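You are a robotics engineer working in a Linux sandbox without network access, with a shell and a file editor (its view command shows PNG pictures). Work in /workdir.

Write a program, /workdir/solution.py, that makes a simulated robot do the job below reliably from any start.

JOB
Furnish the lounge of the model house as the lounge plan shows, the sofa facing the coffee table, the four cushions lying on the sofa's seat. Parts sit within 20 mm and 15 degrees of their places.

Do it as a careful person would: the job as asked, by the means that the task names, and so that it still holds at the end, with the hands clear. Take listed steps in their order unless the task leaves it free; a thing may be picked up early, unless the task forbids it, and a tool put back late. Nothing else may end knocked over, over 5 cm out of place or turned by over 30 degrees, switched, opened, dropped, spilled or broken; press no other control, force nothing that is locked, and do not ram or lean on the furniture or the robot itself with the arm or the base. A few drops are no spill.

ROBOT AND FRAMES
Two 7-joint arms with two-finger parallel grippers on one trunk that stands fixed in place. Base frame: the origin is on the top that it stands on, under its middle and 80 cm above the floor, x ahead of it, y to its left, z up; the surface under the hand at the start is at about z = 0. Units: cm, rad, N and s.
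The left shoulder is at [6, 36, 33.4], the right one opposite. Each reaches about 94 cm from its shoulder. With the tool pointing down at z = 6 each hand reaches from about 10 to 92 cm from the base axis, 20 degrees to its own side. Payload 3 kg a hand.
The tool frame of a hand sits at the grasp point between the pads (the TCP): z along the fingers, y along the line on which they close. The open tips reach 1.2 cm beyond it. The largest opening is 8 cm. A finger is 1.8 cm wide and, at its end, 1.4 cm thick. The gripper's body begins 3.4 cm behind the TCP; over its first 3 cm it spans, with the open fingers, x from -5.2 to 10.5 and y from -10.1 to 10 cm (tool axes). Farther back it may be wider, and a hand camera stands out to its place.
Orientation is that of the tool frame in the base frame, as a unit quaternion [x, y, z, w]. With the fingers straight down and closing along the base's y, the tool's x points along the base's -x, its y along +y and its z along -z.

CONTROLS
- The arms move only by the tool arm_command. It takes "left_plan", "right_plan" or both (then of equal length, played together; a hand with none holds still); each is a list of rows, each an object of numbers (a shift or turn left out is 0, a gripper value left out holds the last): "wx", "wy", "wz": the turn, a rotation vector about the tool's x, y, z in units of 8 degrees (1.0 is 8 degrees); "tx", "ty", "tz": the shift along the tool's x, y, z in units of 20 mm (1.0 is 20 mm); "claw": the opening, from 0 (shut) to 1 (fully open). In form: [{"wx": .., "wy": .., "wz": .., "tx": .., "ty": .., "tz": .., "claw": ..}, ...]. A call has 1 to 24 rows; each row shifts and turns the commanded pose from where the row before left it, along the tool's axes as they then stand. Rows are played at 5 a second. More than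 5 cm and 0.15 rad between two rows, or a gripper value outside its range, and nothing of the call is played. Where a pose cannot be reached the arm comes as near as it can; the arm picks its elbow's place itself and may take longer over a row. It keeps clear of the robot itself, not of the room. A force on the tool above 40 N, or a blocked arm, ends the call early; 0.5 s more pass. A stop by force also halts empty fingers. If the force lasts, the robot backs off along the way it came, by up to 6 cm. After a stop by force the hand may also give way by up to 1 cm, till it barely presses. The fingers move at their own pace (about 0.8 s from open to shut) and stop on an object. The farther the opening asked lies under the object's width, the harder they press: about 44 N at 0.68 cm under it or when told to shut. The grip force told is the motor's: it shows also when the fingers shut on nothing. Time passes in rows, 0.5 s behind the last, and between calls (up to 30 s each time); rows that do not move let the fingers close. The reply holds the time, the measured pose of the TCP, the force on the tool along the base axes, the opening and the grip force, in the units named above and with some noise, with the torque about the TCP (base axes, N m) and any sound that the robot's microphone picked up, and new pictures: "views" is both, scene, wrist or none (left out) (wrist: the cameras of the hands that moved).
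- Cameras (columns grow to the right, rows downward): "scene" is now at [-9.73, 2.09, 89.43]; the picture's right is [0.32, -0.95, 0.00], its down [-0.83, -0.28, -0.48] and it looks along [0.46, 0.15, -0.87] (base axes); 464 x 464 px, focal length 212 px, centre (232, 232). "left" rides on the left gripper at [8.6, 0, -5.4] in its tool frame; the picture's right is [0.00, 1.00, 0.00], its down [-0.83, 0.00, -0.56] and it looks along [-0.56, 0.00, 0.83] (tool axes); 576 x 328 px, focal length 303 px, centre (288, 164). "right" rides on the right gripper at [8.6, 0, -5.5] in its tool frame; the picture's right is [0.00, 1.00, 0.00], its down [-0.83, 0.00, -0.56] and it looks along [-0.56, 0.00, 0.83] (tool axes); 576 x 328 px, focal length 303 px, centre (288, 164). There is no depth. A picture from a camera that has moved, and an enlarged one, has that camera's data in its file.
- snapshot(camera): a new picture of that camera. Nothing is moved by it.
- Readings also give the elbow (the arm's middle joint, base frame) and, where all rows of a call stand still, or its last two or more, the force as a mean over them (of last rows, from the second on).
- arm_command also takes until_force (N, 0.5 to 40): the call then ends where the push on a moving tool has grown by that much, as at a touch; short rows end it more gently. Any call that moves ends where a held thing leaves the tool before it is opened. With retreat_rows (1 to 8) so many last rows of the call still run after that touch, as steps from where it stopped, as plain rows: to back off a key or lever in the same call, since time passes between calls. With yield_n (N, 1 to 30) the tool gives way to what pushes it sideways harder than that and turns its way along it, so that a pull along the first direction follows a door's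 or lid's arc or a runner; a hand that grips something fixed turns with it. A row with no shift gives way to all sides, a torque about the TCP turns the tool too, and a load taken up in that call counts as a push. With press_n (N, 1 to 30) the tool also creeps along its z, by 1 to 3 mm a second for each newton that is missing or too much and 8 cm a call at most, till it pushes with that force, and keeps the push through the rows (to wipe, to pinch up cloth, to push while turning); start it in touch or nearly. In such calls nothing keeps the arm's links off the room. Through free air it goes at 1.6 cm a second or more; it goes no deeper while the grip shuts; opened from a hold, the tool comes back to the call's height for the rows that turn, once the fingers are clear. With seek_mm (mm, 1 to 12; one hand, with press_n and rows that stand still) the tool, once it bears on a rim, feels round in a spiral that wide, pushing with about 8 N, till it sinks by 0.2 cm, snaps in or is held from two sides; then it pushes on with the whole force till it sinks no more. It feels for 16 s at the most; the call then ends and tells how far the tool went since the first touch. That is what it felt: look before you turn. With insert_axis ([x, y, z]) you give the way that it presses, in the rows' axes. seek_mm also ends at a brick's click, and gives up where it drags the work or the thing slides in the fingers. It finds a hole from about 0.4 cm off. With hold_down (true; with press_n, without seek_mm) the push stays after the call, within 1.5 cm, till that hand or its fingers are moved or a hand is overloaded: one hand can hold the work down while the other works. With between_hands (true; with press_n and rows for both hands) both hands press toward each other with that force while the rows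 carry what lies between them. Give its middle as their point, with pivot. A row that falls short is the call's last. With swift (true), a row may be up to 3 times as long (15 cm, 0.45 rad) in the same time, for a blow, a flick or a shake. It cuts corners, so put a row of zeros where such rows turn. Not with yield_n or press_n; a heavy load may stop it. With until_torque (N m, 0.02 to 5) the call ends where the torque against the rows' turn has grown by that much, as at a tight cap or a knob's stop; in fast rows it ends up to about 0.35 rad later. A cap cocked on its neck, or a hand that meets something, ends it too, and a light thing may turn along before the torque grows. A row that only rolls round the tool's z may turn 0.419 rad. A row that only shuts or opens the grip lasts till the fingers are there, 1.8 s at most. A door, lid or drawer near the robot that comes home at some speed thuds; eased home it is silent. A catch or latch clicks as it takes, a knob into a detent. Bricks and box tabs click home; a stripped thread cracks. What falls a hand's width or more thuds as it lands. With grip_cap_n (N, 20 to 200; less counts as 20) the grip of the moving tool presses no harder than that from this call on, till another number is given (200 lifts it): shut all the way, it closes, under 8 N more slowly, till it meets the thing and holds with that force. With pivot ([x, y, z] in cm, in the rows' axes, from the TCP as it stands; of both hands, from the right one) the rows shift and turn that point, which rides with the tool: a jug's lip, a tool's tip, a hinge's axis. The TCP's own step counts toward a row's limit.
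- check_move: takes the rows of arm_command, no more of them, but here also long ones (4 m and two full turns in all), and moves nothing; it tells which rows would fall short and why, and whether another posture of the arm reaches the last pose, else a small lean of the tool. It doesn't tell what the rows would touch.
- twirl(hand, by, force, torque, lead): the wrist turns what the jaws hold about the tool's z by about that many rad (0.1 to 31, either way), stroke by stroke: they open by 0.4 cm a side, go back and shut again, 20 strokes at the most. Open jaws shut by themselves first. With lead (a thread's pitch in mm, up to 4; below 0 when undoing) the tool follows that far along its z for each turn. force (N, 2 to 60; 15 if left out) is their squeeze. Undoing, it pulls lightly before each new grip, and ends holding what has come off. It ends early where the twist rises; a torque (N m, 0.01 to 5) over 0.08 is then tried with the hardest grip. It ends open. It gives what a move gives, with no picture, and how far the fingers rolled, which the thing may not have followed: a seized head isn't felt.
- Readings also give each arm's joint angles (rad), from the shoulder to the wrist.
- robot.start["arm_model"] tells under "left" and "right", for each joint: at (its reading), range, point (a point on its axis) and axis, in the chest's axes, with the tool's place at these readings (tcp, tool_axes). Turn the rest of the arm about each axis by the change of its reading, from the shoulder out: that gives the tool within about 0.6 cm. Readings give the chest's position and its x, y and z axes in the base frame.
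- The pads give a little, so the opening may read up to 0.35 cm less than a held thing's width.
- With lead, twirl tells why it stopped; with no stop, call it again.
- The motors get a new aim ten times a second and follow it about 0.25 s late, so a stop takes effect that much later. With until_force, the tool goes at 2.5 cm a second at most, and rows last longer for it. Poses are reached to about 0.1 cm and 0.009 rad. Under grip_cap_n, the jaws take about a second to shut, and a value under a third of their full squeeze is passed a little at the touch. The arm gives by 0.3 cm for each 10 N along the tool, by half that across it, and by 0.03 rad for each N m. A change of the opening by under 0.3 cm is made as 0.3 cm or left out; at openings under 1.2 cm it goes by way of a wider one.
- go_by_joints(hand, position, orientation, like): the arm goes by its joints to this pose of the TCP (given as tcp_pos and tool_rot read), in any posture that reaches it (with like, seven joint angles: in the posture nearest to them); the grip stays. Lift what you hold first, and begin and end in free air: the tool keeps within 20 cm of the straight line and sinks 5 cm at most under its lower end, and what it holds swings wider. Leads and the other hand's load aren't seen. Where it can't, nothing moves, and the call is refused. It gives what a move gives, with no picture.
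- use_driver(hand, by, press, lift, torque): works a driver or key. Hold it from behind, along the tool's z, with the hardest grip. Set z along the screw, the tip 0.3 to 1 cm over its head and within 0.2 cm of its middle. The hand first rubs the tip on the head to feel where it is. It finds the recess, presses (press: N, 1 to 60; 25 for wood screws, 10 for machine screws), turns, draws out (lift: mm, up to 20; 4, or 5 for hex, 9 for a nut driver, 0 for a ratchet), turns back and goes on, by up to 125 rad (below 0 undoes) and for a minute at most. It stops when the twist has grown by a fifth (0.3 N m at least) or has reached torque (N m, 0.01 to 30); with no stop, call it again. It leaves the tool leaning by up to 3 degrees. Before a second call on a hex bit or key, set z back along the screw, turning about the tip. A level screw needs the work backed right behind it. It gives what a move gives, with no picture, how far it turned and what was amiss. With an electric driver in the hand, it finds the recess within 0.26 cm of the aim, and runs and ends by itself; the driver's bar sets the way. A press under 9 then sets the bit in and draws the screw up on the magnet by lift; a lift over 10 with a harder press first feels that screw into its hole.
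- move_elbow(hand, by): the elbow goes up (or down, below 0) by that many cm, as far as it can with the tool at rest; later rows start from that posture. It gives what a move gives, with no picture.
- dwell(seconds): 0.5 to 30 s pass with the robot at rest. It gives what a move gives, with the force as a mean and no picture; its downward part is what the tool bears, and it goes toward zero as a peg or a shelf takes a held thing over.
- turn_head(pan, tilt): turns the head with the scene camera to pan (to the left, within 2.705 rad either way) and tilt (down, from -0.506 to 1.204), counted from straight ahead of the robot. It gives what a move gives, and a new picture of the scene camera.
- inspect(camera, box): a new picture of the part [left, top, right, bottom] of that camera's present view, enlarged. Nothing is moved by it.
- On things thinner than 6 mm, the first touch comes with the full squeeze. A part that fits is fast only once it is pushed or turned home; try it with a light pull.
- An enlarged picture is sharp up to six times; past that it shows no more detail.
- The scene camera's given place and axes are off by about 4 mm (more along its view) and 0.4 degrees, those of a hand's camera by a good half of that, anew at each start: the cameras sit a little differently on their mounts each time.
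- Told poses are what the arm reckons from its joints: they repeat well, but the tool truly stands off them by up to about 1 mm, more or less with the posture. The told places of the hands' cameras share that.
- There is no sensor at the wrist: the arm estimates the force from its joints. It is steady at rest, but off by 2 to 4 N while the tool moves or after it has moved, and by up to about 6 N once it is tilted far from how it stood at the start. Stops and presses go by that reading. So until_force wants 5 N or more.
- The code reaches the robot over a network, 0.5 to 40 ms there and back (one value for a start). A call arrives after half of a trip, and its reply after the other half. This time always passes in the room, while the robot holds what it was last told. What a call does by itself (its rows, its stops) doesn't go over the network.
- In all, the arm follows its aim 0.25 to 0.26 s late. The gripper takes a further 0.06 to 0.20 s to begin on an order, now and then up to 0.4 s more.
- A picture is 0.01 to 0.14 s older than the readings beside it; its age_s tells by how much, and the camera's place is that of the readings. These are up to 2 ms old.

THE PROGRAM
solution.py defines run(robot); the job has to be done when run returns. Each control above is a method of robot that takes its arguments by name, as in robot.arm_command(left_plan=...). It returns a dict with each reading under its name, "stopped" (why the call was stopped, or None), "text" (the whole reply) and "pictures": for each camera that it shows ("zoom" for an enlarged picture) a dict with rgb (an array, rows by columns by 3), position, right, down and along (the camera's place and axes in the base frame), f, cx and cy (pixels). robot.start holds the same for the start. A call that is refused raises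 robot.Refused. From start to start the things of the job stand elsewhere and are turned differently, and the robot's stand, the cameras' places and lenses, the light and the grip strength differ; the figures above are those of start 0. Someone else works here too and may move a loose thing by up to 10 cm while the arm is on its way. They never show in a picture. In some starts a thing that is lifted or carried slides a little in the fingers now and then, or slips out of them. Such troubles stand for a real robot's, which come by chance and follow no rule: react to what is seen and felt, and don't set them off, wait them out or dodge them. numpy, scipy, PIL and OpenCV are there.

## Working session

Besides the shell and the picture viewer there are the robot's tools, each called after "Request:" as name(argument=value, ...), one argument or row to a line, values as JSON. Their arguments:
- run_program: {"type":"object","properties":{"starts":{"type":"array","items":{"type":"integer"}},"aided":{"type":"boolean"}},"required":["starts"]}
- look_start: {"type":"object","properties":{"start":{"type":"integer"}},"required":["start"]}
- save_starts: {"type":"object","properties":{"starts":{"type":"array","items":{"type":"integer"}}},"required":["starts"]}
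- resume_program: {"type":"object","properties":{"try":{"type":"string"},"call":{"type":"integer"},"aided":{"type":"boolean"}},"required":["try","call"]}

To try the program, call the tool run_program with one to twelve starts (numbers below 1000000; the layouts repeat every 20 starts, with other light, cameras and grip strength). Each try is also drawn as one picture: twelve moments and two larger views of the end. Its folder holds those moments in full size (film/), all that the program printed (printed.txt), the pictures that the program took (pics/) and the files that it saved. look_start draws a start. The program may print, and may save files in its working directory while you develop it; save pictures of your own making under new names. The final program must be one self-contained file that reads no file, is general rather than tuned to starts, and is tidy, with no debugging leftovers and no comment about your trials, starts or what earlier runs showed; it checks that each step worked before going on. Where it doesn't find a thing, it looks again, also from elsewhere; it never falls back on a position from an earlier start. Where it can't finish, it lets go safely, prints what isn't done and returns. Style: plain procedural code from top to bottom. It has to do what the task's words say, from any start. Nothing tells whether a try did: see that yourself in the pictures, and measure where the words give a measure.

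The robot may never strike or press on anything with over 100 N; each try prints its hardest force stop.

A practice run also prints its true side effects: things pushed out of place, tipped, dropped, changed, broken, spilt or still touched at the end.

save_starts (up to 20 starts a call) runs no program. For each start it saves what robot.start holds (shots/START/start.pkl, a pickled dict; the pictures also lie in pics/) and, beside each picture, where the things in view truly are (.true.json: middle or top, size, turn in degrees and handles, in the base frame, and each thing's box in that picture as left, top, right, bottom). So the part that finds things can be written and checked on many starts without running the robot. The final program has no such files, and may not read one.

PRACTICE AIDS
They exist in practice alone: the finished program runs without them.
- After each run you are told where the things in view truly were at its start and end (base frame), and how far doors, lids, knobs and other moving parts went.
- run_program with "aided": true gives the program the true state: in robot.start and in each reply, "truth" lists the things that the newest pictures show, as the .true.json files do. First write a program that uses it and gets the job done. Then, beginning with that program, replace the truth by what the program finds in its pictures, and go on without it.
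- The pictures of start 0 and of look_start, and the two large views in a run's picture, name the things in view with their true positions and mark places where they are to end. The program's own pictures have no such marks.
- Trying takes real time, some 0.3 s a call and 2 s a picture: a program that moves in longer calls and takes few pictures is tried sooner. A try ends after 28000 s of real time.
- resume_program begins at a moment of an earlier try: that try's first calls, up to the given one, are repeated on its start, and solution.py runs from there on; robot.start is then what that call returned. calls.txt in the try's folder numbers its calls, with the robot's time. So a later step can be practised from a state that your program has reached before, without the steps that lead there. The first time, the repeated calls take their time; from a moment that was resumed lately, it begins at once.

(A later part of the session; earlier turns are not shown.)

```bash
cd /workdir && cat src/a_base.py src/b_models.py src/c_see.py
```

```text
"""Furnishes the lounge of the model house as the lounge plan shows.

Lengths are in cm and angles in degrees. A pose is a 4 x 4 matrix in the robot's base frame.
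"""
from types import SimpleNamespace

import cv2
import numpy as np
from scipy.ndimage import maximum_filter1d
from scipy.spatial import cKDTree
from scipy.spatial.transform import Rotation


# ---------------------------------------------------------------- geometry

def pose(position=(0, 0, 0), yaw=0.0, pitch=0.0, roll=0.0):
    """Poses from positions and angles; all arguments broadcast."""
    position = np.asarray(position, float)
    yaw, pitch, roll, _ = np.broadcast_arrays(yaw, pitch, roll, position[..., 0])
    angles = np.radians(np.stack([yaw, pitch, roll], -1).reshape(-1, 3))
    result = np.tile(np.eye(4), yaw.shape + (1, 1))
    result[..., :3, :3] = Rotation.from_euler("ZYX", angles).as_matrix().reshape(yaw.shape + (3, 3))
    result[..., :3, 3] = position
    return result


def place(poses, points):
    """The points of a body at each of its poses."""
    return np.asarray(points, float) @ np.swapaxes(poses[..., :3, :3], -1, -2) + poses[..., None, :3, 3]


def raised(poses, height):
    return pose(np.multiply.outer(height, (0, 0, 1))) @ poses


def wrap(angle, period=360):
    return (angle + period / 2) % period - period / 2


def yaw_of(poses):
    return np.degrees(np.arctan2(-poses[..., 0, 1], poses[..., 1, 1]))


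def lean_of(poses):
    """The angle between a pose's z axis and straight up."""
    return np.degrees(np.arccos(np.clip(poses[..., 2, 2], -1, 1)))


def distance(a, b):
    return np.linalg.norm(a[..., :3, 3] - b[..., :3, 3], axis=-1)


def angle_between(a, b):
    return np.degrees(np.arccos(np.clip(((a[..., :3, :3] * b[..., :3, :3]).sum((-1, -2)) - 1) / 2, -1, 1)))


def ramp(value, low, high):
    """0 at low, 1 at high, straight between."""
    return np.clip((value - low) / (high - low), 0, 1)


def grid(*axes):
    return np.stack(np.meshgrid(*axes, indexing="ij"), -1).reshape(-1, len(axes)).astype(float)


def corners(box):
    """Boxes are given as (x0, x1, y0, y1, z0, z1)."""
    return grid(*np.reshape(box, (3, 2)))


def fill(boxes, spacing):
    return np.vstack([grid(*[np.linspace(low, high, int(np.ceil((high - low) / spacing)) + 1)
                             for low, high in np.reshape(box, (3, 2))]) for box in boxes])


def edges(chain, count):
    """Samples (point, direction) along a chain of straight edges, count to each."""
    chain, share = np.array(chain, float), (np.arange(count)[:, None] + 0.5) / count
    return np.vstack([np.hstack([a + share * (b - a), np.tile((b - a) / np.linalg.norm(b - a), (count, 1))])
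                      for a, b in zip(chain, chain[1:])])


def rectangle(x0, x1, y0, y1, z, count):
    return edges([(x0, y0, z), (x1, y0, z), (x1, y1, z), (x0, y1, z), (x0, y0, z)], count)


def circle(radius, z, count):
    angle = np.linspace(0, 2 * np.pi, count, endpoint=False)
    cos, sin = np.cos(angle), np.sin(angle)
    return np.stack([radius * cos, radius * sin, np.full(count, z), -sin, cos, np.zeros(count)], 1)


# ---------------------------------------------------------------- the shapes of the hand, the house and the parts
# A model is what a camera sees of a thing: a list of (colour class or None for edges, weight, samples).
# Solids are the boxes that it fills. A thing's frame lies under its middle, with x along a part's length.

def finger_model():
    lines = np.vstack([edges([(0.9, 4.05, 0.93), (0.9, 4.85, 0.93)], 8),
                       edges([(0.9, 4.95, 0.8), (0.9, 4.95, -0.5)], 8),
                       edges([(0.9, 4.8, -0.62), (0.9, 4.3, -1.14)], 4),
                       edges([(0.9, 5.45, 0.8), (0.9, 5.45, -0.5)], 4)])
    pad = fill([(0.9, 0.9, 3.9, 4.7, -0.5, 0.7)], 0.4)
    return [("dark", 0.3, np.vstack([pad, pad * [1, -1, 1]])),
            (None, 0.7, np.vstack([lines, lines * [1, -1, 1, 1, -1, 1]]))]


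def finger_solids(opening):
    return [(-half, half, *sorted((side * opening / 2, side * (opening / 2 + thick))), back, front)
            for side in (1, -1)
            for half, thick, back, front in ((0.9, 1.4, -0.7, 1.2), (1.1, 2.0, -1.7, -0.7), (1.3, 2.7, -3.4, -1.7))]


def house_model():
    return [("wood", 0.3, fill([(-19.3, -19.3, -35, 10, 1.2, 1.2), (-19, 4, -35.3, -35.3, 1.2, 1.2)], 2)),
            ("wood", -0.15, fill([(-22.5, -22.5, -35, 10, 0, 0)], 2)),
            ("grey", 0.15, fill([(-15.2, -11.7, -30.8, -25.9, 9.1, 9.1)], 1.2)),
            (None, 0.4, edges([(-20, 10, 1.2), (-20, -36, 1.2), (10, -36, 1.2)], 24)),
            (None, 0.15, rectangle(-15.74, -11.15, -31.3, -25.4, 9.1, 6))]


def sofa_model():
    across = [edges([(x, 2.6, 3.7), (x, -2.2, 3.7)], 4) for x in (-9.65, -9.25, 9.25, 9.65)]
    seams = [edges([(0, 2.6, 2.1), (0, -1.2, 2.1)], 8), edges([(0, -1.7, 3.75), (0, -2.8, 3.75)], 3)]
    along = [edges([(-8, y, z), (8, y, z)], 8) for y, z in ((2.8, 2.0), (-1.6, 3.7), (-2.3, 3.7), (-2.85, 3.7))]
    return [("grey", 0.3, fill([(-9, 9, -2.3, 2.3, 3, 3)], 2.3)), (None, 0.7, np.vstack(across + seams + along))]


def table_model(length, width, height):
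    x, y = length / 2, width / 2
    return [("wood", 0.25, fill([(0.3 - x, x - 0.3, 0.3 - y, y - 0.3, height, height)], 1.6)),
            (None, 0.75, rectangle(-x, x, -y, y, height, 9))]


def cushion_model():
    return [("grey", 0.3, fill([(-0.75, 0.75, -0.75, 0.75, 0.55, 0.55)], 0.5)),
            (None, 0.7, rectangle(-1, 1, -1, 1, 0.4, 7))]


def lamp_model():
    return [("dark", 0.25, np.vstack([circle(0.75, 0.5, 10), circle(0.35, 0.5, 5)])),
            ("white", 0.1, fill([(-1.33, -1.17, 0.19, 0.35, 0.45, 0.45)], 0.2)),
            (None, 0.25, circle(1.05, 0.42, 20)),
            (None, 0.4, np.vstack([circle(0.77, 8.33, 16), circle(1.1, 6.4, 16)])),
            (None, 0.05, rectangle(-1.42, -1.05, 0.08, 0.46, 0.5, 2))]


def palm_model():
    blade = np.vstack([circle(0.3, 0, 8), circle(0.12, 0, 3)])[:, [2, 0, 1]]
    stems = ((0, 0.3, 1.62, 10), (72, 0.7, 1.37, 45), (146, 0.5, 1.52, 30), (220, 0.62, 1.6, 40), (286, 0.66, 1.53, 43))
    leaves = [place(pose(yaw=turn) @ pose((out, 0, z), pitch=lean), blade) for turn, out, z, lean in stems]
    return [("leaf", 0.85, np.vstack(leaves)), ("leaf", -0.4, circle(1.6, 1.5, 12)),
            ("dark", 0.12, circle(0.2, 0.55, 6)), (None, 0.15, circle(0.4, 0.6, 12))]


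def lying(lean, height, spins):
    """The upright pose and the poses of a round part that has fallen over."""
    return np.vstack([pose()[None], pose((0, 0, height), pitch=lean) @ pose(yaw=np.linspace(0, 360, spins, False))])


DOWN = pose(pitch=180)
HAND = [(-2.3, 2.3, -10.3, 10.3, -11, -3.4), (-5.4, -2, -2, 2, -9, -4.3), (2, 11, -2.3, 2.3, -11, -4.8),
        (-5.5, 5.5, -5.5, 5.5, -26, -11)]
SIDE = {"left": 1, "right": -1}
SHOULDER = np.array([6, 36, 33.4])
ROBOT_SOLIDS = [(-10, 14, 28, 44, 0, 45), (-10, 14, -44, -28, 0, 45), (-10, 0, -28, 28, 0, 45)]

FLOOR = 1.2
HOUSE_SOLIDS = [(-20, 20, -36, 36, 0, FLOOR),
                (9.95, 17, -6.7, 0.1, 0, 2.9), (10.33, 17, -14.1, 7.35, 0, 2.9),  # hearth
                (11.2, 17, -6.5, -0.2, 0, 7), (12.5, 18.5, -12.2, 5.5, 0, 13.5),  # mantle, fireplace
                (12.5, 18.3, -6.4, -0.26, 0, 41.2),  # chimney
                (16.1, 17.1, -34, 34, 0, 7), (6, 17, -34.5, -33, 0, 7), (6, 17, 33, 34.5, 0, 7),  # walls
                (13.4, 18.5, -33.5, -26.9, 0, 19.5), (13.4, 18.5, 24, 33.5, 0, 19.5),  # back pillars
                (-15.74, -11.15, -31.3, -25.4, 0, 9.1),  # front pillar
                (-10, 5.6, 13, 24, 0, 5.7)]  # dining set

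# key: a point of the model's first colour. symmetry: how many turns about z look alike. rests: the ways it can lie.
# grip: the height of the grasp point. turns, offsets, pitch: the grasps allowed. force: the grip's limit in N.
ROUND = range(0, 360, 15)
SOFA = SimpleNamespace(
    model=sofa_model(), key=(0, 0, 3), symmetry=1, radius=10.1, rests=[pose()], least=0.6,
    solids=[(-9.7, 9.7, -2.9, 2.9, 0, 2.1), (-9.7, 9.7, -2.9, -1.5, 0, 3.9),
            (-9.7, -8.3, -2.9, 2.9, 0, 3.9), (8.3, 9.7, -2.9, 2.9, 0, 3.9)],
    grip=1.9, width=5.8, turns=(0, 180), offsets=(0, -2, 2, -4, 4), pitch=24, force=40)
COFFEE_TABLE = SimpleNamespace(
    model=table_model(6.8, 3.8, 2.1), key=(0, 0, 2.1), symmetry=2, radius=3.9, rests=[pose()], least=0.66,
    solids=[(-3.4, 3.4, -1.9, 1.9, 0, 2.1)],
    grip=2.0, width=3.8, turns=(0, 180), offsets=(0, -1, 1, -2, 2), pitch=24, force=30)
CONSOLE = SimpleNamespace(
    model=table_model(12.4, 2.4, 3.7), key=(0, 0, 3.7), symmetry=2, radius=6.3, rests=[pose()], least=0.66,
    solids=[(-6.2, 6.2, -1.2, 1.2, 0, 3.7)],
    grip=3.6, width=2.4, turns=(0, 180), offsets=(0, -1, 1, -2, 2, -3.5, 3.5), pitch=24, force=30)
CUSHION = SimpleNamespace(
    model=cushion_model(), key=(0, 0, 0.6), symmetry=4, radius=1.4, rests=[pose()], least=0.66,
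    solids=[(-1.05, 1.05, -1.05, 1.05, 0, 0.8)],
    grip=1.35, width=2.0, turns=(0, 90, 180, 270), offsets=(0,), pitch=12, force=20)
LAMP = SimpleNamespace(
    model=lamp_model(), key=(0, 0, 0.5), symmetry=1, radius=1.1, rests=lying(90, 1.1, 3), least=0.52,
    solids=[(-1.45, 1.05, -1.05, 1.05, 0, 0.5), (-0.2, 0.2, -0.2, 0.2, 0, 7), (-1.1, 1.1, -1.1, 1.1, 6.3, 8.35)],
    grip=7.2, width=2.15, turns=ROUND, offsets=(0,), pitch=60, force=20)
PALM = SimpleNamespace(
    model=palm_model(), key=(0, 0, 1.5), symmetry=1, radius=1.0, rests=lying(77, 0.42, 8), least=0.45,
    solids=[(-0.45, 0.45, -0.45, 0.45, 0, 1), (-0.9, 0.6, -1.05, 1.05, 1, 2.1)],
    grip=1.35, width=2.0, turns=ROUND, offsets=(0,), pitch=60, force=20)

# The lounge plan in the house's frame, in the order of work: name, kind, spot, what it stands on, and the few
# millimetres toward the coffee table by which it is set off its spot to leave room for a finger.
PLAN = [("lamp", LAMP, (9.25, -16.8, FLOOR), None, 0),
        ("sofa", SOFA, (-1.0, -10.5, FLOOR), None, 0.2),
        ("coffee table", COFFEE_TABLE, (-1.0, -1.8, FLOOR), None, 0),
        ("console", CONSOLE, (-1.0, -15.55, FLOOR), None, -0.65),
        ("back blue cushion", CUSHION, (4.8, -9.78, FLOOR + 2.1), "sofa", 0.6),
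        ("back grey cushion", CUSHION, (1.0, -9.78, FLOOR + 2.1), "sofa", 0.6),
        ("front grey cushion", CUSHION, (-3.0, -9.78, FLOOR + 2.1), "sofa", 0.6),
        ("front blue cushion", CUSHION, (-6.8, -9.78, FLOOR + 2.1), "sofa", 0.6),
        ("palm", PALM, (2.5, -15.6, FLOOR + 3.7), "console", 0.05)]

state = SimpleNamespace()


# ---------------------------------------------------------------- matching models to pictures

def blur(image, sigma):
    return cv2.GaussianBlur(image, (0, 0), sigma)


def project(view, points):
    image = points @ view.matrix[:, :3].T + view.matrix[:, 3]
    return image[..., :2] / np.maximum(image[..., 2:], 0.5)


def make_view(picture, shift, hidden):
    """A picture with its projection (the camera moved by shift) and its colour classes; hidden lists bodies to mask."""
    axes = np.array([picture["right"], picture["down"], picture["along"]], float)
    eye = np.array(picture["position"], float) + shift @ axes
    lens = np.array([[picture["f"], 0, picture["cx"] - 0.5], [0, picture["f"], picture["cy"] - 0.5], [0, 0, 1]])
    view = SimpleNamespace(eye=eye, axes=axes, f=picture["f"], matrix=lens @ np.column_stack([axes, -axes @ eye]),
                           log=np.log(blur(picture["rgb"].astype(np.float32), 0.7) + 20), layers={})
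    view.free = np.ones(view.log.shape[:2], np.float32)
    for body in hidden:
        cv2.fillConvexPoly(view.free, cv2.convexHull(np.int32(project(view, body))), 0)
    red, green, blue = cv2.split(blur(view.log, 0.6))
    view.tint, greenness = blue - red, green - (red + blue) / 2
    light = np.exp(np.maximum(red, blue)) - 20
    view.colours = {
        "grey": ramp(view.tint, -0.26, -0.12) * ramp(abs(greenness), 0.11, 0.06) * ramp(light, 245, 225),
        "wood": ramp(view.tint, -0.3, -0.6) * ramp(greenness, -0.1, -0.03) * ramp(red - green, 0.12, 0.22),
        "leaf": ramp(green - red + 0.35 * (green - blue), 0.05, 0.17) * ramp(view.tint, -0.1, -0.25),
        "dark": ramp(light / np.percentile(light, 75), 0.55, 0.3),
        "white": ramp(blue - blur(blue, 5), 0, 0.3) * ramp(view.tint - blur(view.tint, 12), -0.05, 0.15)}
    return view


def layer(view, colour, sigma):
    """One colour class, or for None the edges' direction as a doubled angle, blurred by about sigma pixels."""
    sigma = 0.7 * 2 ** round(np.log2(max(1, sigma / 0.7)))
    if (colour, sigma) not in view.layers:
        if colour:
            found = blur(view.colours[colour], sigma) * view.free
        else:
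            dx, dy = [cv2.Sobel(view.log, -1, order, 1 - order, scale=1 / 8) for order in (1, 0)]
            xx, yy, xy = [np.einsum("ijk,ijk->ij", a, b) for a, b in ((dx, dx), (dy, dy), (dx, dy))]
            gain = view.free / (0.7 * blur(xx + yy, sigma) + 0.5 * blur(xx + yy, 3 * sigma) + 4e-4 / sigma)
            found = cv2.merge([blur(xx - yy, sigma) * gain, blur(2 * xy, sigma) * gain])
        view.layers[colour, sigma] = found
    return view.layers[colour, sigma]


def match(model, poses, views, tolerance):
    """How well the views show a model at each pose, up to about 1; tolerance is the blur in cm."""
    if len(poses) > 6000:
        return np.concatenate([match(model, some, views, tolerance) for some in np.array_split(poses, 4)])
    score = np.zeros(len(poses))
    matrices = [(view.matrix @ poses).astype(np.float32).reshape(-1, 4) for view in views]
    for colour, weight, samples in model:
        total, seen = 0.0, 0.0
        points = np.float32(np.vstack([samples[:, :3].T, np.ones(len(samples))]))
        for view, matrix in zip(views, matrices):
            u, v, depth = (matrix @ points).reshape(len(poses), 3, -1).transpose(1, 0, 2)
            depth = np.maximum(depth, 0.5)
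            u, v = u / depth, v / depth
            found = cv2.remap(layer(view, colour, tolerance * view.f / np.median(depth[:, 0])), u, v, cv2.INTER_LINEAR)
            if not colour:
                du, dv, dw = (matrix[:, :3] @ np.float32(samples[:, 3:].T)).reshape(len(poses), 3, -1).transpose(1, 0, 2)
                du, dv = du - u * dw, dv - v * dw
                found = ((dv * dv - du * du) * found[..., 0] - 2 * du * dv * found[..., 1]) / (du * du + dv * dv + 1e-6)
            total, seen = total + found.sum(1), seen + cv2.remap(view.free, u, v, cv2.INTER_NEAREST).sum(1)
        score += weight * total / np.maximum(seen, 0.6 * len(views) * len(samples))
    return score


def refine(model, poses, views, tolerance, spread, pivot=(0, 0, 0)):
    """The best (pose, score) of a narrowing random search round the poses; spread is (xy, z, yaw, lean)."""
    spread, pivot = np.repeat(spread, (2, 1, 1, 2)), np.array(pivot, float)
    for stage in range(10):
        scale = 0.7 ** stage
        best = poses[np.argsort(-match(model, poses, views, tolerance * scale))[:max(3, 24 >> stage)]]
        noise = state.random.normal(size=(400, 6)) * spread * scale * (state.random.random((400, 6)) < 0.7)
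        noise[:len(best)] = 0
        poses = best[np.arange(400) % len(best)]
        middle = place(poses, [pivot])[:, 0]
        poses = pose(middle + noise[:, :3], *noise[:, 3:].T) @ pose(-middle) @ poses
    best = poses[np.argmax(match(model, poses, views, 0.03))]
    return best, match(model, best[None], views, 0.05)[0]


def search(kind, views, spots, count=1):
    """The best fits (pose, score) of a kind of part that rests at any of the spots, best first."""
    colour = kind.model[0][0]
    turns = pose(yaw=np.arange(0, 360 / kind.symmetry, min(24, np.degrees(0.35 / kind.radius))))
    rough = [(shade, weight, samples[::3]) for shade, weight, samples in kind.model]
    poses, keyed = [], {}
    for rest in kind.rests:
        key = place(rest, [kind.key])
        height = round(key[0, 2], 1)
        if height not in keyed:
            keyed[height] = spots[match([(colour, 1, key * (0, 0, 1))], pose(spots), views, 0.3) > 0.25]
        for turn in turns if len(keyed[height]) else []:
            seeds = np.tile(turn @ pose(-key[0] * (1, 1, 0)) @ rest, (len(keyed[height]), 1, 1))
            seeds[:, :3, 3] += keyed[height]
            poses.append(seeds[np.argsort(-match(rough, seeds, views[:2], 0.18))[:150]])
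    if not poses:
        return []
    poses = np.vstack(poses)
    poses = poses[np.argsort(-match(kind.model, poses, views, 0.15))]
    fits = []
    while len(poses) and len(fits) < count + 3:
        alike = (distance(poses, poses[0]) < 1.5) & (abs(lean_of(poses) - lean_of(poses[0])) < 45)
        fits.append(settle(kind, poses[alike][:60], views))
        poses = poses[~alike]
    return sorted(fits, key=lambda fit: -fit[1])


def settle(kind, poses, views):
    """Refines rough poses of a part that rests somewhere. Only the round parts' lean can be told."""
    lean = 0 if kind.turns is not ROUND else 1.5 if kind is LAMP else 6 if lean_of(poses[0]) > 45 else 0
    return refine(kind.model, poses, views, 0.15, (0.15, 0.1, 15 / kind.radius, lean), kind.key)


def stereo(views):
    """Points on the edges and patterns of the first view, from a sweep of level planes through all the views."""
    details = [view.log - blur(view.log, 2.0) for view in views]
    size = details[0].shape[1::-1]

    def dot(a, b):
        return cv2.blur(cv2.transform(cv2.multiply(a, b), np.ones((1, 3))), (5, 5))

    def plane(view, z):
        return view.matrix @ [[1, 0, 0], [0, 1, 0], [0, 0, z], [0, 0, 1]]

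    energy = dot(details[0], details[0])
    rows, columns = np.nonzero((energy > 4e-4) & ((details[0] ** 2).sum(2) > 0.5 * energy)
                               & (cv2.erode(views[0].free, np.ones((11, 11))) > 0))
    step = 90 / views[0].f
    levels = np.arange(-0.6, 11, step)
    score = np.zeros((len(levels), len(rows)), np.float32)
    for view, detail in zip(views[1:], details[1:]):
        detail = detail * cv2.erode(view.free, np.ones((7, 7)))[..., None]
        for index, z in enumerate(levels):
            other = cv2.warpPerspective(detail, plane(views[0], z) @ np.linalg.inv(plane(view, z)), size)
            score[index] += (2 * dot(details[0], other) / (energy + dot(other, other) + 2e-4))[rows, columns]
    score /= len(views) - 1
    best = np.clip(score.argmax(0), 1, len(levels) - 2)
    below, peak, above = [score[best + offset, np.arange(len(rows))] for offset in (-1, 0, 1)]
    rival = np.where(abs(np.arange(len(levels))[:, None] - best) > 6, score, -1).max(0)
    sure = (peak > 0.7) & (peak > rival + 0.15)
    z = levels[best] + step * np.clip((above - below) / np.maximum(4 * peak - 2 * (above + below), 1e-3), -1, 1)
    rays = np.column_stack([columns, rows, np.ones(len(rows))]) @ np.linalg.inv(views[0].matrix[:, :3]).T
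    points = (views[0].eye + rays * ((z - views[0].eye[2]) / rays[:, 2])[:, None])[sure]
    return points[cKDTree(points).query(points, 8)[0][:, -1] < 110 / views[0].f]
```

```bash
cd /workdir && cat src/d_map.py src/e_move.py
```

```text
# ---------------------------------------------------------------- the height map

CELL, MAP_ORIGIN, MAP_SHAPE = 0.2, np.array([-10, -90]), (550, 1050)


def cells(points):
    index = np.int32((points[..., :2] - MAP_ORIGIN) / CELL)
    return np.clip(index[..., 0], 0, MAP_SHAPE[0] - 1), np.clip(index[..., 1], 0, MAP_SHAPE[1] - 1)


def stamp(heights, body, solids):
    for box in solids:
        points = place(body, corners(box))
        outline = cv2.convexHull(np.int32(((points[:, :2] - MAP_ORIGIN) / CELL - 0.5) * 16)[:, ::-1].copy())
        np.maximum(heights, cv2.fillConvexPoly(np.zeros_like(heights), outline, points[:, 2].max(), 8, 4), out=heights)


def height_map(without=None, clutter=True):
    """How high things stand: the robot, the house, the parts but one, and what else was seen on the bench."""
    heights = state.fixed.copy()
    for part in state.parts.values():
        if part.pose is not None and part is not without:
            stamp(heights, part.pose, part.kind.solids)
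    if clutter:
        np.maximum.at(heights, cells(state.clutter), state.clutter[:, 2])
    return heights


def widened(heights, margin):
    reach = np.arange(-int(margin / CELL + 0.01), int(margin / CELL + 0.01) + 1) * CELL
    return cv2.dilate(heights, np.uint8(np.hypot(reach[:, None], reach) <= margin + 0.03))


def shortfall(heights, poses, points):
    """How far a body would have to rise from each pose to be clear of the map."""
    points = place(poses, points)
    return (heights[cells(points)] - points[..., 2]).max(-1)


def inside(points, body, solids, margin):
    local = place(np.linalg.inv(body), points)
    return np.any([((local > np.array(box[::2]) - margin) & (local < np.array(box[1::2]) + margin)).all(1)
                   for box in solids], 0)


def in_view(view, points, border=20):
    u, v = np.int32(project(view, points)).T
    rows, columns = view.free.shape
    framed = (u > border) & (u < columns - border) & (v > border) & (v < rows - border)
    return framed & (view.free[np.clip(v, 0, rows - 1), np.clip(u, 0, columns - 1)] > 0)


def map_clutter(views):
    """Replaces what the views cover of the bench by what they show."""
    points = stereo(views)
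    points = points[(points[:, 2] > 0.25) & ~inside(points, state.house, [(-20, 20, -36, 36, 0, 45)], 0.5)]
    covered = np.all([in_view(view, state.clutter) for view in views], 0)
    state.clutter = np.vstack([state.clutter[~covered], points])
    for part in state.parts.values():
        if part.pose is not None:
            note(part, part.pose)


def note(part, found):
    """Records where a part is, and takes it out of the clutter."""
    part.pose, part.last_seen = found, place(found, [part.kind.key])[0]
    state.clutter = state.clutter[~inside(state.clutter, found, part.kind.solids, 0.45)]


# ---------------------------------------------------------------- moving the arms

def tool(hand):
    result = pose(state.readings[hand + "_tcp_pos"])
    result[:3, :3] = Rotation.from_quat(state.readings[hand + "_tool_rot"]).as_matrix()
    return result


def opening(hand):
    return state.readings[hand + "_gripper_width"]


def twist(hand, poses):
    """The tool's yaw counted from the middle of the last joint's range, and the yaw at that middle."""
    offset = poses[..., :3, 3] - SHOULDER * (1, SIDE[hand], 1)
    middle = np.degrees(np.arctan2(offset[..., 1], offset[..., 0])) - 45 * SIDE[hand]
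    return wrap(yaw_of(poses) - middle), middle


def strain(hand, poses):
    """A cost that grows toward the limits of the arm's reach and is 100 or more beyond them."""
    axis = poses[..., :3, 2]
    offset = poses[..., :3, 3] - 20.7 * axis - SHOULDER * (1, SIDE[hand], 1)
    along = (offset * axis).sum(-1)
    wrist = np.hypot(along, np.linalg.norm(offset - along[..., None] * axis, axis=-1) - 8.8)
    turned = abs(twist(hand, poses)[0])
    beyond = (wrist < 24) | (wrist > 69.5) | (turned > 148) | (lean_of(poses) < 128)
    return 2 * ramp(wrist, 31, 24) + 2 * ramp(wrist, 63, 69.5) + ramp(turned, 110, 148) + 100 * beyond


def rows_along(start, poses, step, turn):
    """The rows that lead through the poses, none longer than step or turn."""
    rows = []
    for target in poses:
        count = int(np.ceil(max(distance(start, target) / step, angle_between(start, target) / turn, 1e-6)))
        spin = Rotation.from_matrix(start[:3, :3].T @ target[:3, :3]).as_rotvec() / count
        shift = start[:3, :3].T @ (target - start)[:3, 3] / count
        for index in range(count):
            values = [*Rotation.from_rotvec(-spin * index).apply(shift) / 2, *np.degrees(spin) / 8]
            rows.append(dict(zip(("tx", "ty", "tz", "wx", "wy", "wz"), map(float, values))))
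        start = target
    return rows


def follow(hand, poses, step=4.0, **options):
    """Moves the tool through the poses; True if it arrived without a stop."""
    rows = rows_along(tool(hand), poses, step, 1.9 * step + 0.4)
    expected = tool(hand)
    for first in range(0, len(rows), 24):
        state.readings = state.robot.arm_command(**{hand + "_plan": rows[first:first + 24]}, **options)
        for row in rows[first:first + 24]:
            move = pose([2 * row[key] for key in ("tx", "ty", "tz")])
            move[:3, :3] = Rotation.from_rotvec([8 * row[key] for key in ("wx", "wy", "wz")], degrees=True).as_matrix()
            expected = expected @ move
        if state.readings["stopped"] or distance(tool(hand), expected) > 1 or angle_between(tool(hand), expected) > 4:
            return False
    return True


def set_jaws(hand, width, force=20):
    if abs(width - opening(hand)) > 0.1:
        state.readings = state.robot.arm_command(**{hand + "_plan": [{"claw": min(1.0, width / 8)}]}, grip_cap_n=force)


def reachable(hand, poses):
    """Asks the robot whether the tool can go through the poses from where it is."""
    rows = rows_along(tool(hand), poses, 100, 90)
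    return "short" not in state.robot.check_move(**{hand + "_plan": rows[:24]})["text"]


def route(hand, start, end, part=None, hold=None):
    """Poses from above start to above end that clear everything, round or over it, as low as may be."""
    body = fill(HAND + finger_solids(8 if part is None else part.kind.width), 2.6)
    if part is not None:
        body = np.vstack([body, place(np.linalg.inv(hold), fill(part.kind.solids, 2.0))])
    heights = widened(height_map(without=part), 1.8)
    yaws = [sum(twist(hand, end_pose)) for end_pose in (start, end)]
    first, last = [Rotation.from_matrix((pose(yaw=-yaw) @ each)[:3, :3]) for yaw, each in zip(yaws, (start, end))]
    count = int(np.clip(max(distance(start, end) / 1.6, abs(yaws[1] - yaws[0]) / 5), 4, 60))
    share = np.linspace(0, 1, count)[:, None]
    bends = grid(*[np.array([0, -0.35, 0.35, -0.8, 0.8]) * distance(start, end)] * 2, [0])
    best_cost, best = np.inf, None
    for turned in (share, np.clip(1.6 * share, 0, 1), np.clip(1.6 * share - 0.6, 0, 1)):
        path = pose(yaw=yaws[0] + turned[:, 0] * (yaws[1] - yaws[0]))
        path[:, :3, :3] = path[:, :3, :3] @ (first * Rotation.from_rotvec(turned * (first.inv() * last).as_rotvec())).as_matrix()
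        for bend in bends:
            path[:, :3, 3] = (1 - share) * start[:3, 3] + share * end[:3, 3] + 2 * share * (1 - share) * bend
            rise = np.maximum(shortfall(heights, path, body) + 1.5, 0)
            z = maximum_filter1d(path[:, 2, 3] + rise, 3)
            z = np.minimum(np.maximum.accumulate(z), np.maximum.accumulate(z[::-1])[::-1])
            rise = z - path[:, 2, 3]
            lifted = raised(path, rise)
            cost = 0.1 * distance(path[1:], path[:-1]).sum() + rise.mean() + 0.3 * rise.max() + strain(hand, lifted).max()
            if cost < best_cost:
                best_cost, best = cost, lifted
    return best


def travel(hand, target):
    """Takes an empty hand to a pose in free air, with the other one out of the way."""
    for other in SIDE:
        if other != hand and distance(tool(other), parking(other)) > 3:
            park(other)
    return glide(hand, target)


def glide(hand, target):
    for _ in range(2):
        path = route(hand, tool(hand), target)
        if follow(hand, [*path[::2], path[-1], target]):
            return True
        follow(hand, [raised(tool(hand), 3)])
    return False


def parking(hand):
    return pose((32, 62 * SIDE[hand], 47), 30 * SIDE[hand]) @ DOWN


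def park(hand):
    if not glide(hand, parking(hand)):
        follow(hand, [raised(tool(hand), max(0, 30 - tool(hand)[2, 3]))])
        target = parking(hand)
        state.readings = state.robot.go_by_joints(hand=hand, position=target[:3, 3].tolist(),
                                                  orientation=Rotation.from_matrix(target[:3, :3]).as_quat().tolist())


def lower(hand, target):
    """Feels down to a pose; returns how far above it the tool stopped."""
    if tool(hand)[2, 3] < target[2, 3] + 1.8 or follow(hand, [raised(target, 1.5)], 1.0, until_force=9):
        follow(hand, [target], 0.2, until_force=6)
    return tool(hand)[2, 3] - target[2, 3]
```

```bash
cd /workdir && cat src/f_look.py
```

```text
# ---------------------------------------------------------------- looking

def look(hand, target=None, zoom=1):
    """A view from a hand's camera, enlarged round a target point."""
    camera = state.cameras[hand]
    if zoom == 1:
        picture = state.robot.snapshot(camera=hand)["pictures"][hand]
    else:
        x, y, z = place(np.linalg.inv(tool(hand) @ camera.mount), [target])[0]
        half = camera.size / 2 / zoom
        middle = np.clip(camera.centre + camera.f * np.array([x, y]) / z, half, camera.size - half)
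        box = [int(value) for value in (*(middle - half), *(middle + half))]
        picture = state.robot.inspect(camera=hand, box=box)["pictures"]["zoom"]
    fingers = [place(tool(hand), corners(np.add(box, (-0.1, 0.1) * 3))) for box in finger_solids(opening(hand))]
    return make_view(picture, camera.shift, fingers)


def calibrate(hand):
    """Finds how the camera sits on its mount from where it shows the open fingers."""
    picture = state.robot.snapshot(camera=hand)["pictures"][hand]
    view = make_view(picture, np.zeros(3), [])
    told = pose(view.eye)
    told[:3, :3] = view.axes.T
    shifts = pose(grid(*[np.arange(-1.2, 1.21, 0.15)] * 3))
    found, score = refine(finger_model(), shifts @ tool(hand), [view], 0.1, (0.1, 0.1, 0, 0))
    state.cameras[hand] = SimpleNamespace(
        mount=np.linalg.inv(tool(hand)) @ told, f=view.f, centre=np.array([picture["cx"], picture["cy"]]),
        size=np.array(view.free.shape[::-1]), shift=view.axes @ (tool(hand) - found)[:3, 3] * (score > 0.6), sure=score > 0.6)


def viewpoints(target, height, baseline, yaw):
    """A hand and four tool poses from which its camera looks down on a target: one in the middle, three round it."""
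    heights, body = widened(height_map(), 2), fill(HAND + finger_solids(8), 3)
    ring = pose(np.vstack([np.zeros(3), circle(baseline, 0, 3)[:, :3]]))
    options = []
    for hand in SIDE:
        mount = state.cameras[hand].mount
        for turn, pitch in grid(range(-180, 180, 30), (34, 24, 14, 0)):
            facing = pose(yaw=yaw + turn, pitch=pitch) @ DOWN
            along = (facing @ mount)[:3, 2]
            poses = ring @ pose(target + along * height / along[2] - (facing @ mount)[:3, 3]) @ facing
            cost = strain(hand, poses).max() + 100 * (shortfall(heights, poses, body).max() > -3)
            options.append((cost + abs(turn) / 40 + abs(pitch - 29) / 15 + distance(tool(hand), poses[0]) / 50, hand, poses))
    return min(options, key=lambda option: option[0])[1:]


def scan(target, zoom=1, yaw=0):
    """Views of a target from four places, which also bring the clutter up to date."""
    hand, poses = viewpoints(np.array(target, float), 33, 6, yaw)
    views = []
    for each in poses:
        if follow(hand, [each]) if views else travel(hand, each):
            set_jaws(hand, 8)
            if not state.cameras[hand].sure:
                calibrate(hand)
            views.append(look(hand, target, zoom))
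    if len(views) == len(poses):
        map_clutter(views)
    return views


def find_house():
    """Looks down from high over the bench for the house's floor and front pillar."""
    model = house_model()
    for hand, x, y in (("left", 34, 25), ("left", 40, 50), ("right", 40, -5)):
        follow(hand, [pose((x, y, 47), pitch=24) @ DOWN])
        calibrate(hand)
        views = [look(hand)]
        spots = grid(np.arange(28, 66, 0.8), np.arange(y - 25, y + 55, 0.8), [0], np.arange(-15, 16, 1.5))
        poses = pose(spots[:, :3], spots[:, 3])
        poses = poses[np.argsort(-match(model[:3], poses, views, 0.5))[:6000]]
        found, score = refine(model, poses, views, 0.5, (0.5, 0, 1, 0))
        if score > 0.6:
            return found
        follow(hand, [parking(hand)])
    return None


def fix_house(found):
    state.house, state.fixed = found, np.zeros(MAP_SHAPE, np.float32)
    stamp(state.fixed, pose(), ROBOT_SOLIDS)
    stamp(state.fixed, found, HOUSE_SOLIDS)


def resting_spots(part, views, middle, radius):
    """Points in view, near a middle, on the bench, the floor or another part."""
    spots = grid(*[np.arange(-radius, radius, 0.3)] * 2, [0]) + (*middle[:2], 0)
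    spots[:, 2] = height_map(without=part, clutter=False)[cells(spots)]
    return spots[in_view(views[0], spots, 5) & (spots[:, 2] < 5.5)]


def sightings(part, views, middle, radius):
    """Good fits for a part, best first, leaving out the cushions that are known to be others."""
    spots = resting_spots(part, views, middle, radius) if views else []
    others = [other.pose for other in state.parts.values()
              if other.kind is part.kind and other is not part and other.pose is not None]
    found = []
    for fit, score in search(part.kind, views, spots, 4 if part.kind is CUSHION else 1) if len(spots) else []:
        if score > part.kind.least and all(distance(fit, other) > 1.4 for other in others + [each[0] for each in found]):
            found.append((fit, score))
    return found


def blueness(fit, views):
    points = place(fit, CUSHION.model[0][2] * (0.7, 0.7, 1))
    return np.median(np.concatenate([view.tint[tuple(np.int32(project(view, points[in_view(view, points, 1)])).T[::-1])]
                                     for view in views]))


def survey(yaw):
    """Looks over the bench beside the house and over the lounge for all the parts whose place isn't known."""
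    missing = [part for part in state.parts.values() if part.pose is None]
    askers = {id(part.kind): part for part in missing}
    found, overviews = {key: [] for key in askers}, []
    for target in place(state.house, [(2, -49, 0), (-19, -49, 0), (-8, -10, FLOOR)]):
        views = scan(target, yaw=yaw)
        overviews += views[:2]
        for key, part in askers.items():
            found[key] += [(score, fit, blueness(fit, views)) for fit, score in sightings(part, views, target, 28)]
    if len(missing) == len(PLAN) and overviews:
        fix_house(refine(house_model(), state.house[None], overviews, 0.3, (0.2, 0, 0.3, 0))[0])
    for key, fits in found.items():
        wanted, chosen = [part for part in missing if id(part.kind) == key], []
        for score, fit, tint in sorted(fits, key=lambda each: -each[0]):
            if len(chosen) < len(wanted) and all(distance(fit, other) > 1.4 for other, _ in chosen):
                chosen.append((fit, tint))
        if askers[key].kind is CUSHION:
            state.tints += [tint for _, tint in chosen]
        for fit, tint in chosen:
            if askers[key].kind is CUSHION:
                low, high = min(state.tints), max(state.tints)
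                colour = "blue" if tint > ((low + high) / 2 if high - low > 0.07 else 0.08) else "grey"
                wanted.sort(key=lambda part: colour not in part.name)
            note(wanted.pop(0), fit)


def locate(part):
    """Brings a part's pose up to date from close by; looks wider and from other sides if it isn't where it was."""
    zoom = float(np.clip(9 / part.kind.radius, 1, 2))
    for radius, yaw in ((4, 0), (16, 0), (16, 90), (0, 0), (0, -90)):
        if part.last_seen is not None and radius:
            part.pose = None
            fits = sightings(part, scan(part.last_seen, zoom if radius == 4 else 1, yaw), part.last_seen, radius)
            if fits:
                note(part, fits[0][0])
        elif not radius:
            survey(yaw)
        if part.pose is not None:
            if radius != 4:
                fits = sightings(part, scan(part.last_seen, zoom, yaw), part.last_seen, 4)
                note(part, fits[0][0] if fits else part.pose)
            return True
    return False


def glance(hand, part, expected):
    """One close picture of a part that should be at a pose; its pose as seen, or None."""
    kind = part.kind
    views = [look(hand, place(expected, [kind.key])[0], 1 if kind.radius > 2 or kind is LAMP else 2)]
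    seeds = pose(grid(*[np.arange(-0.6, 0.61, 0.15)] * 2, [0])) @ expected
    found, score = refine(kind.model, seeds, views, 0.12, (0.1, 0, 6 / kind.radius, 0), kind.key)
    return found if score > kind.least - 0.08 else None
```

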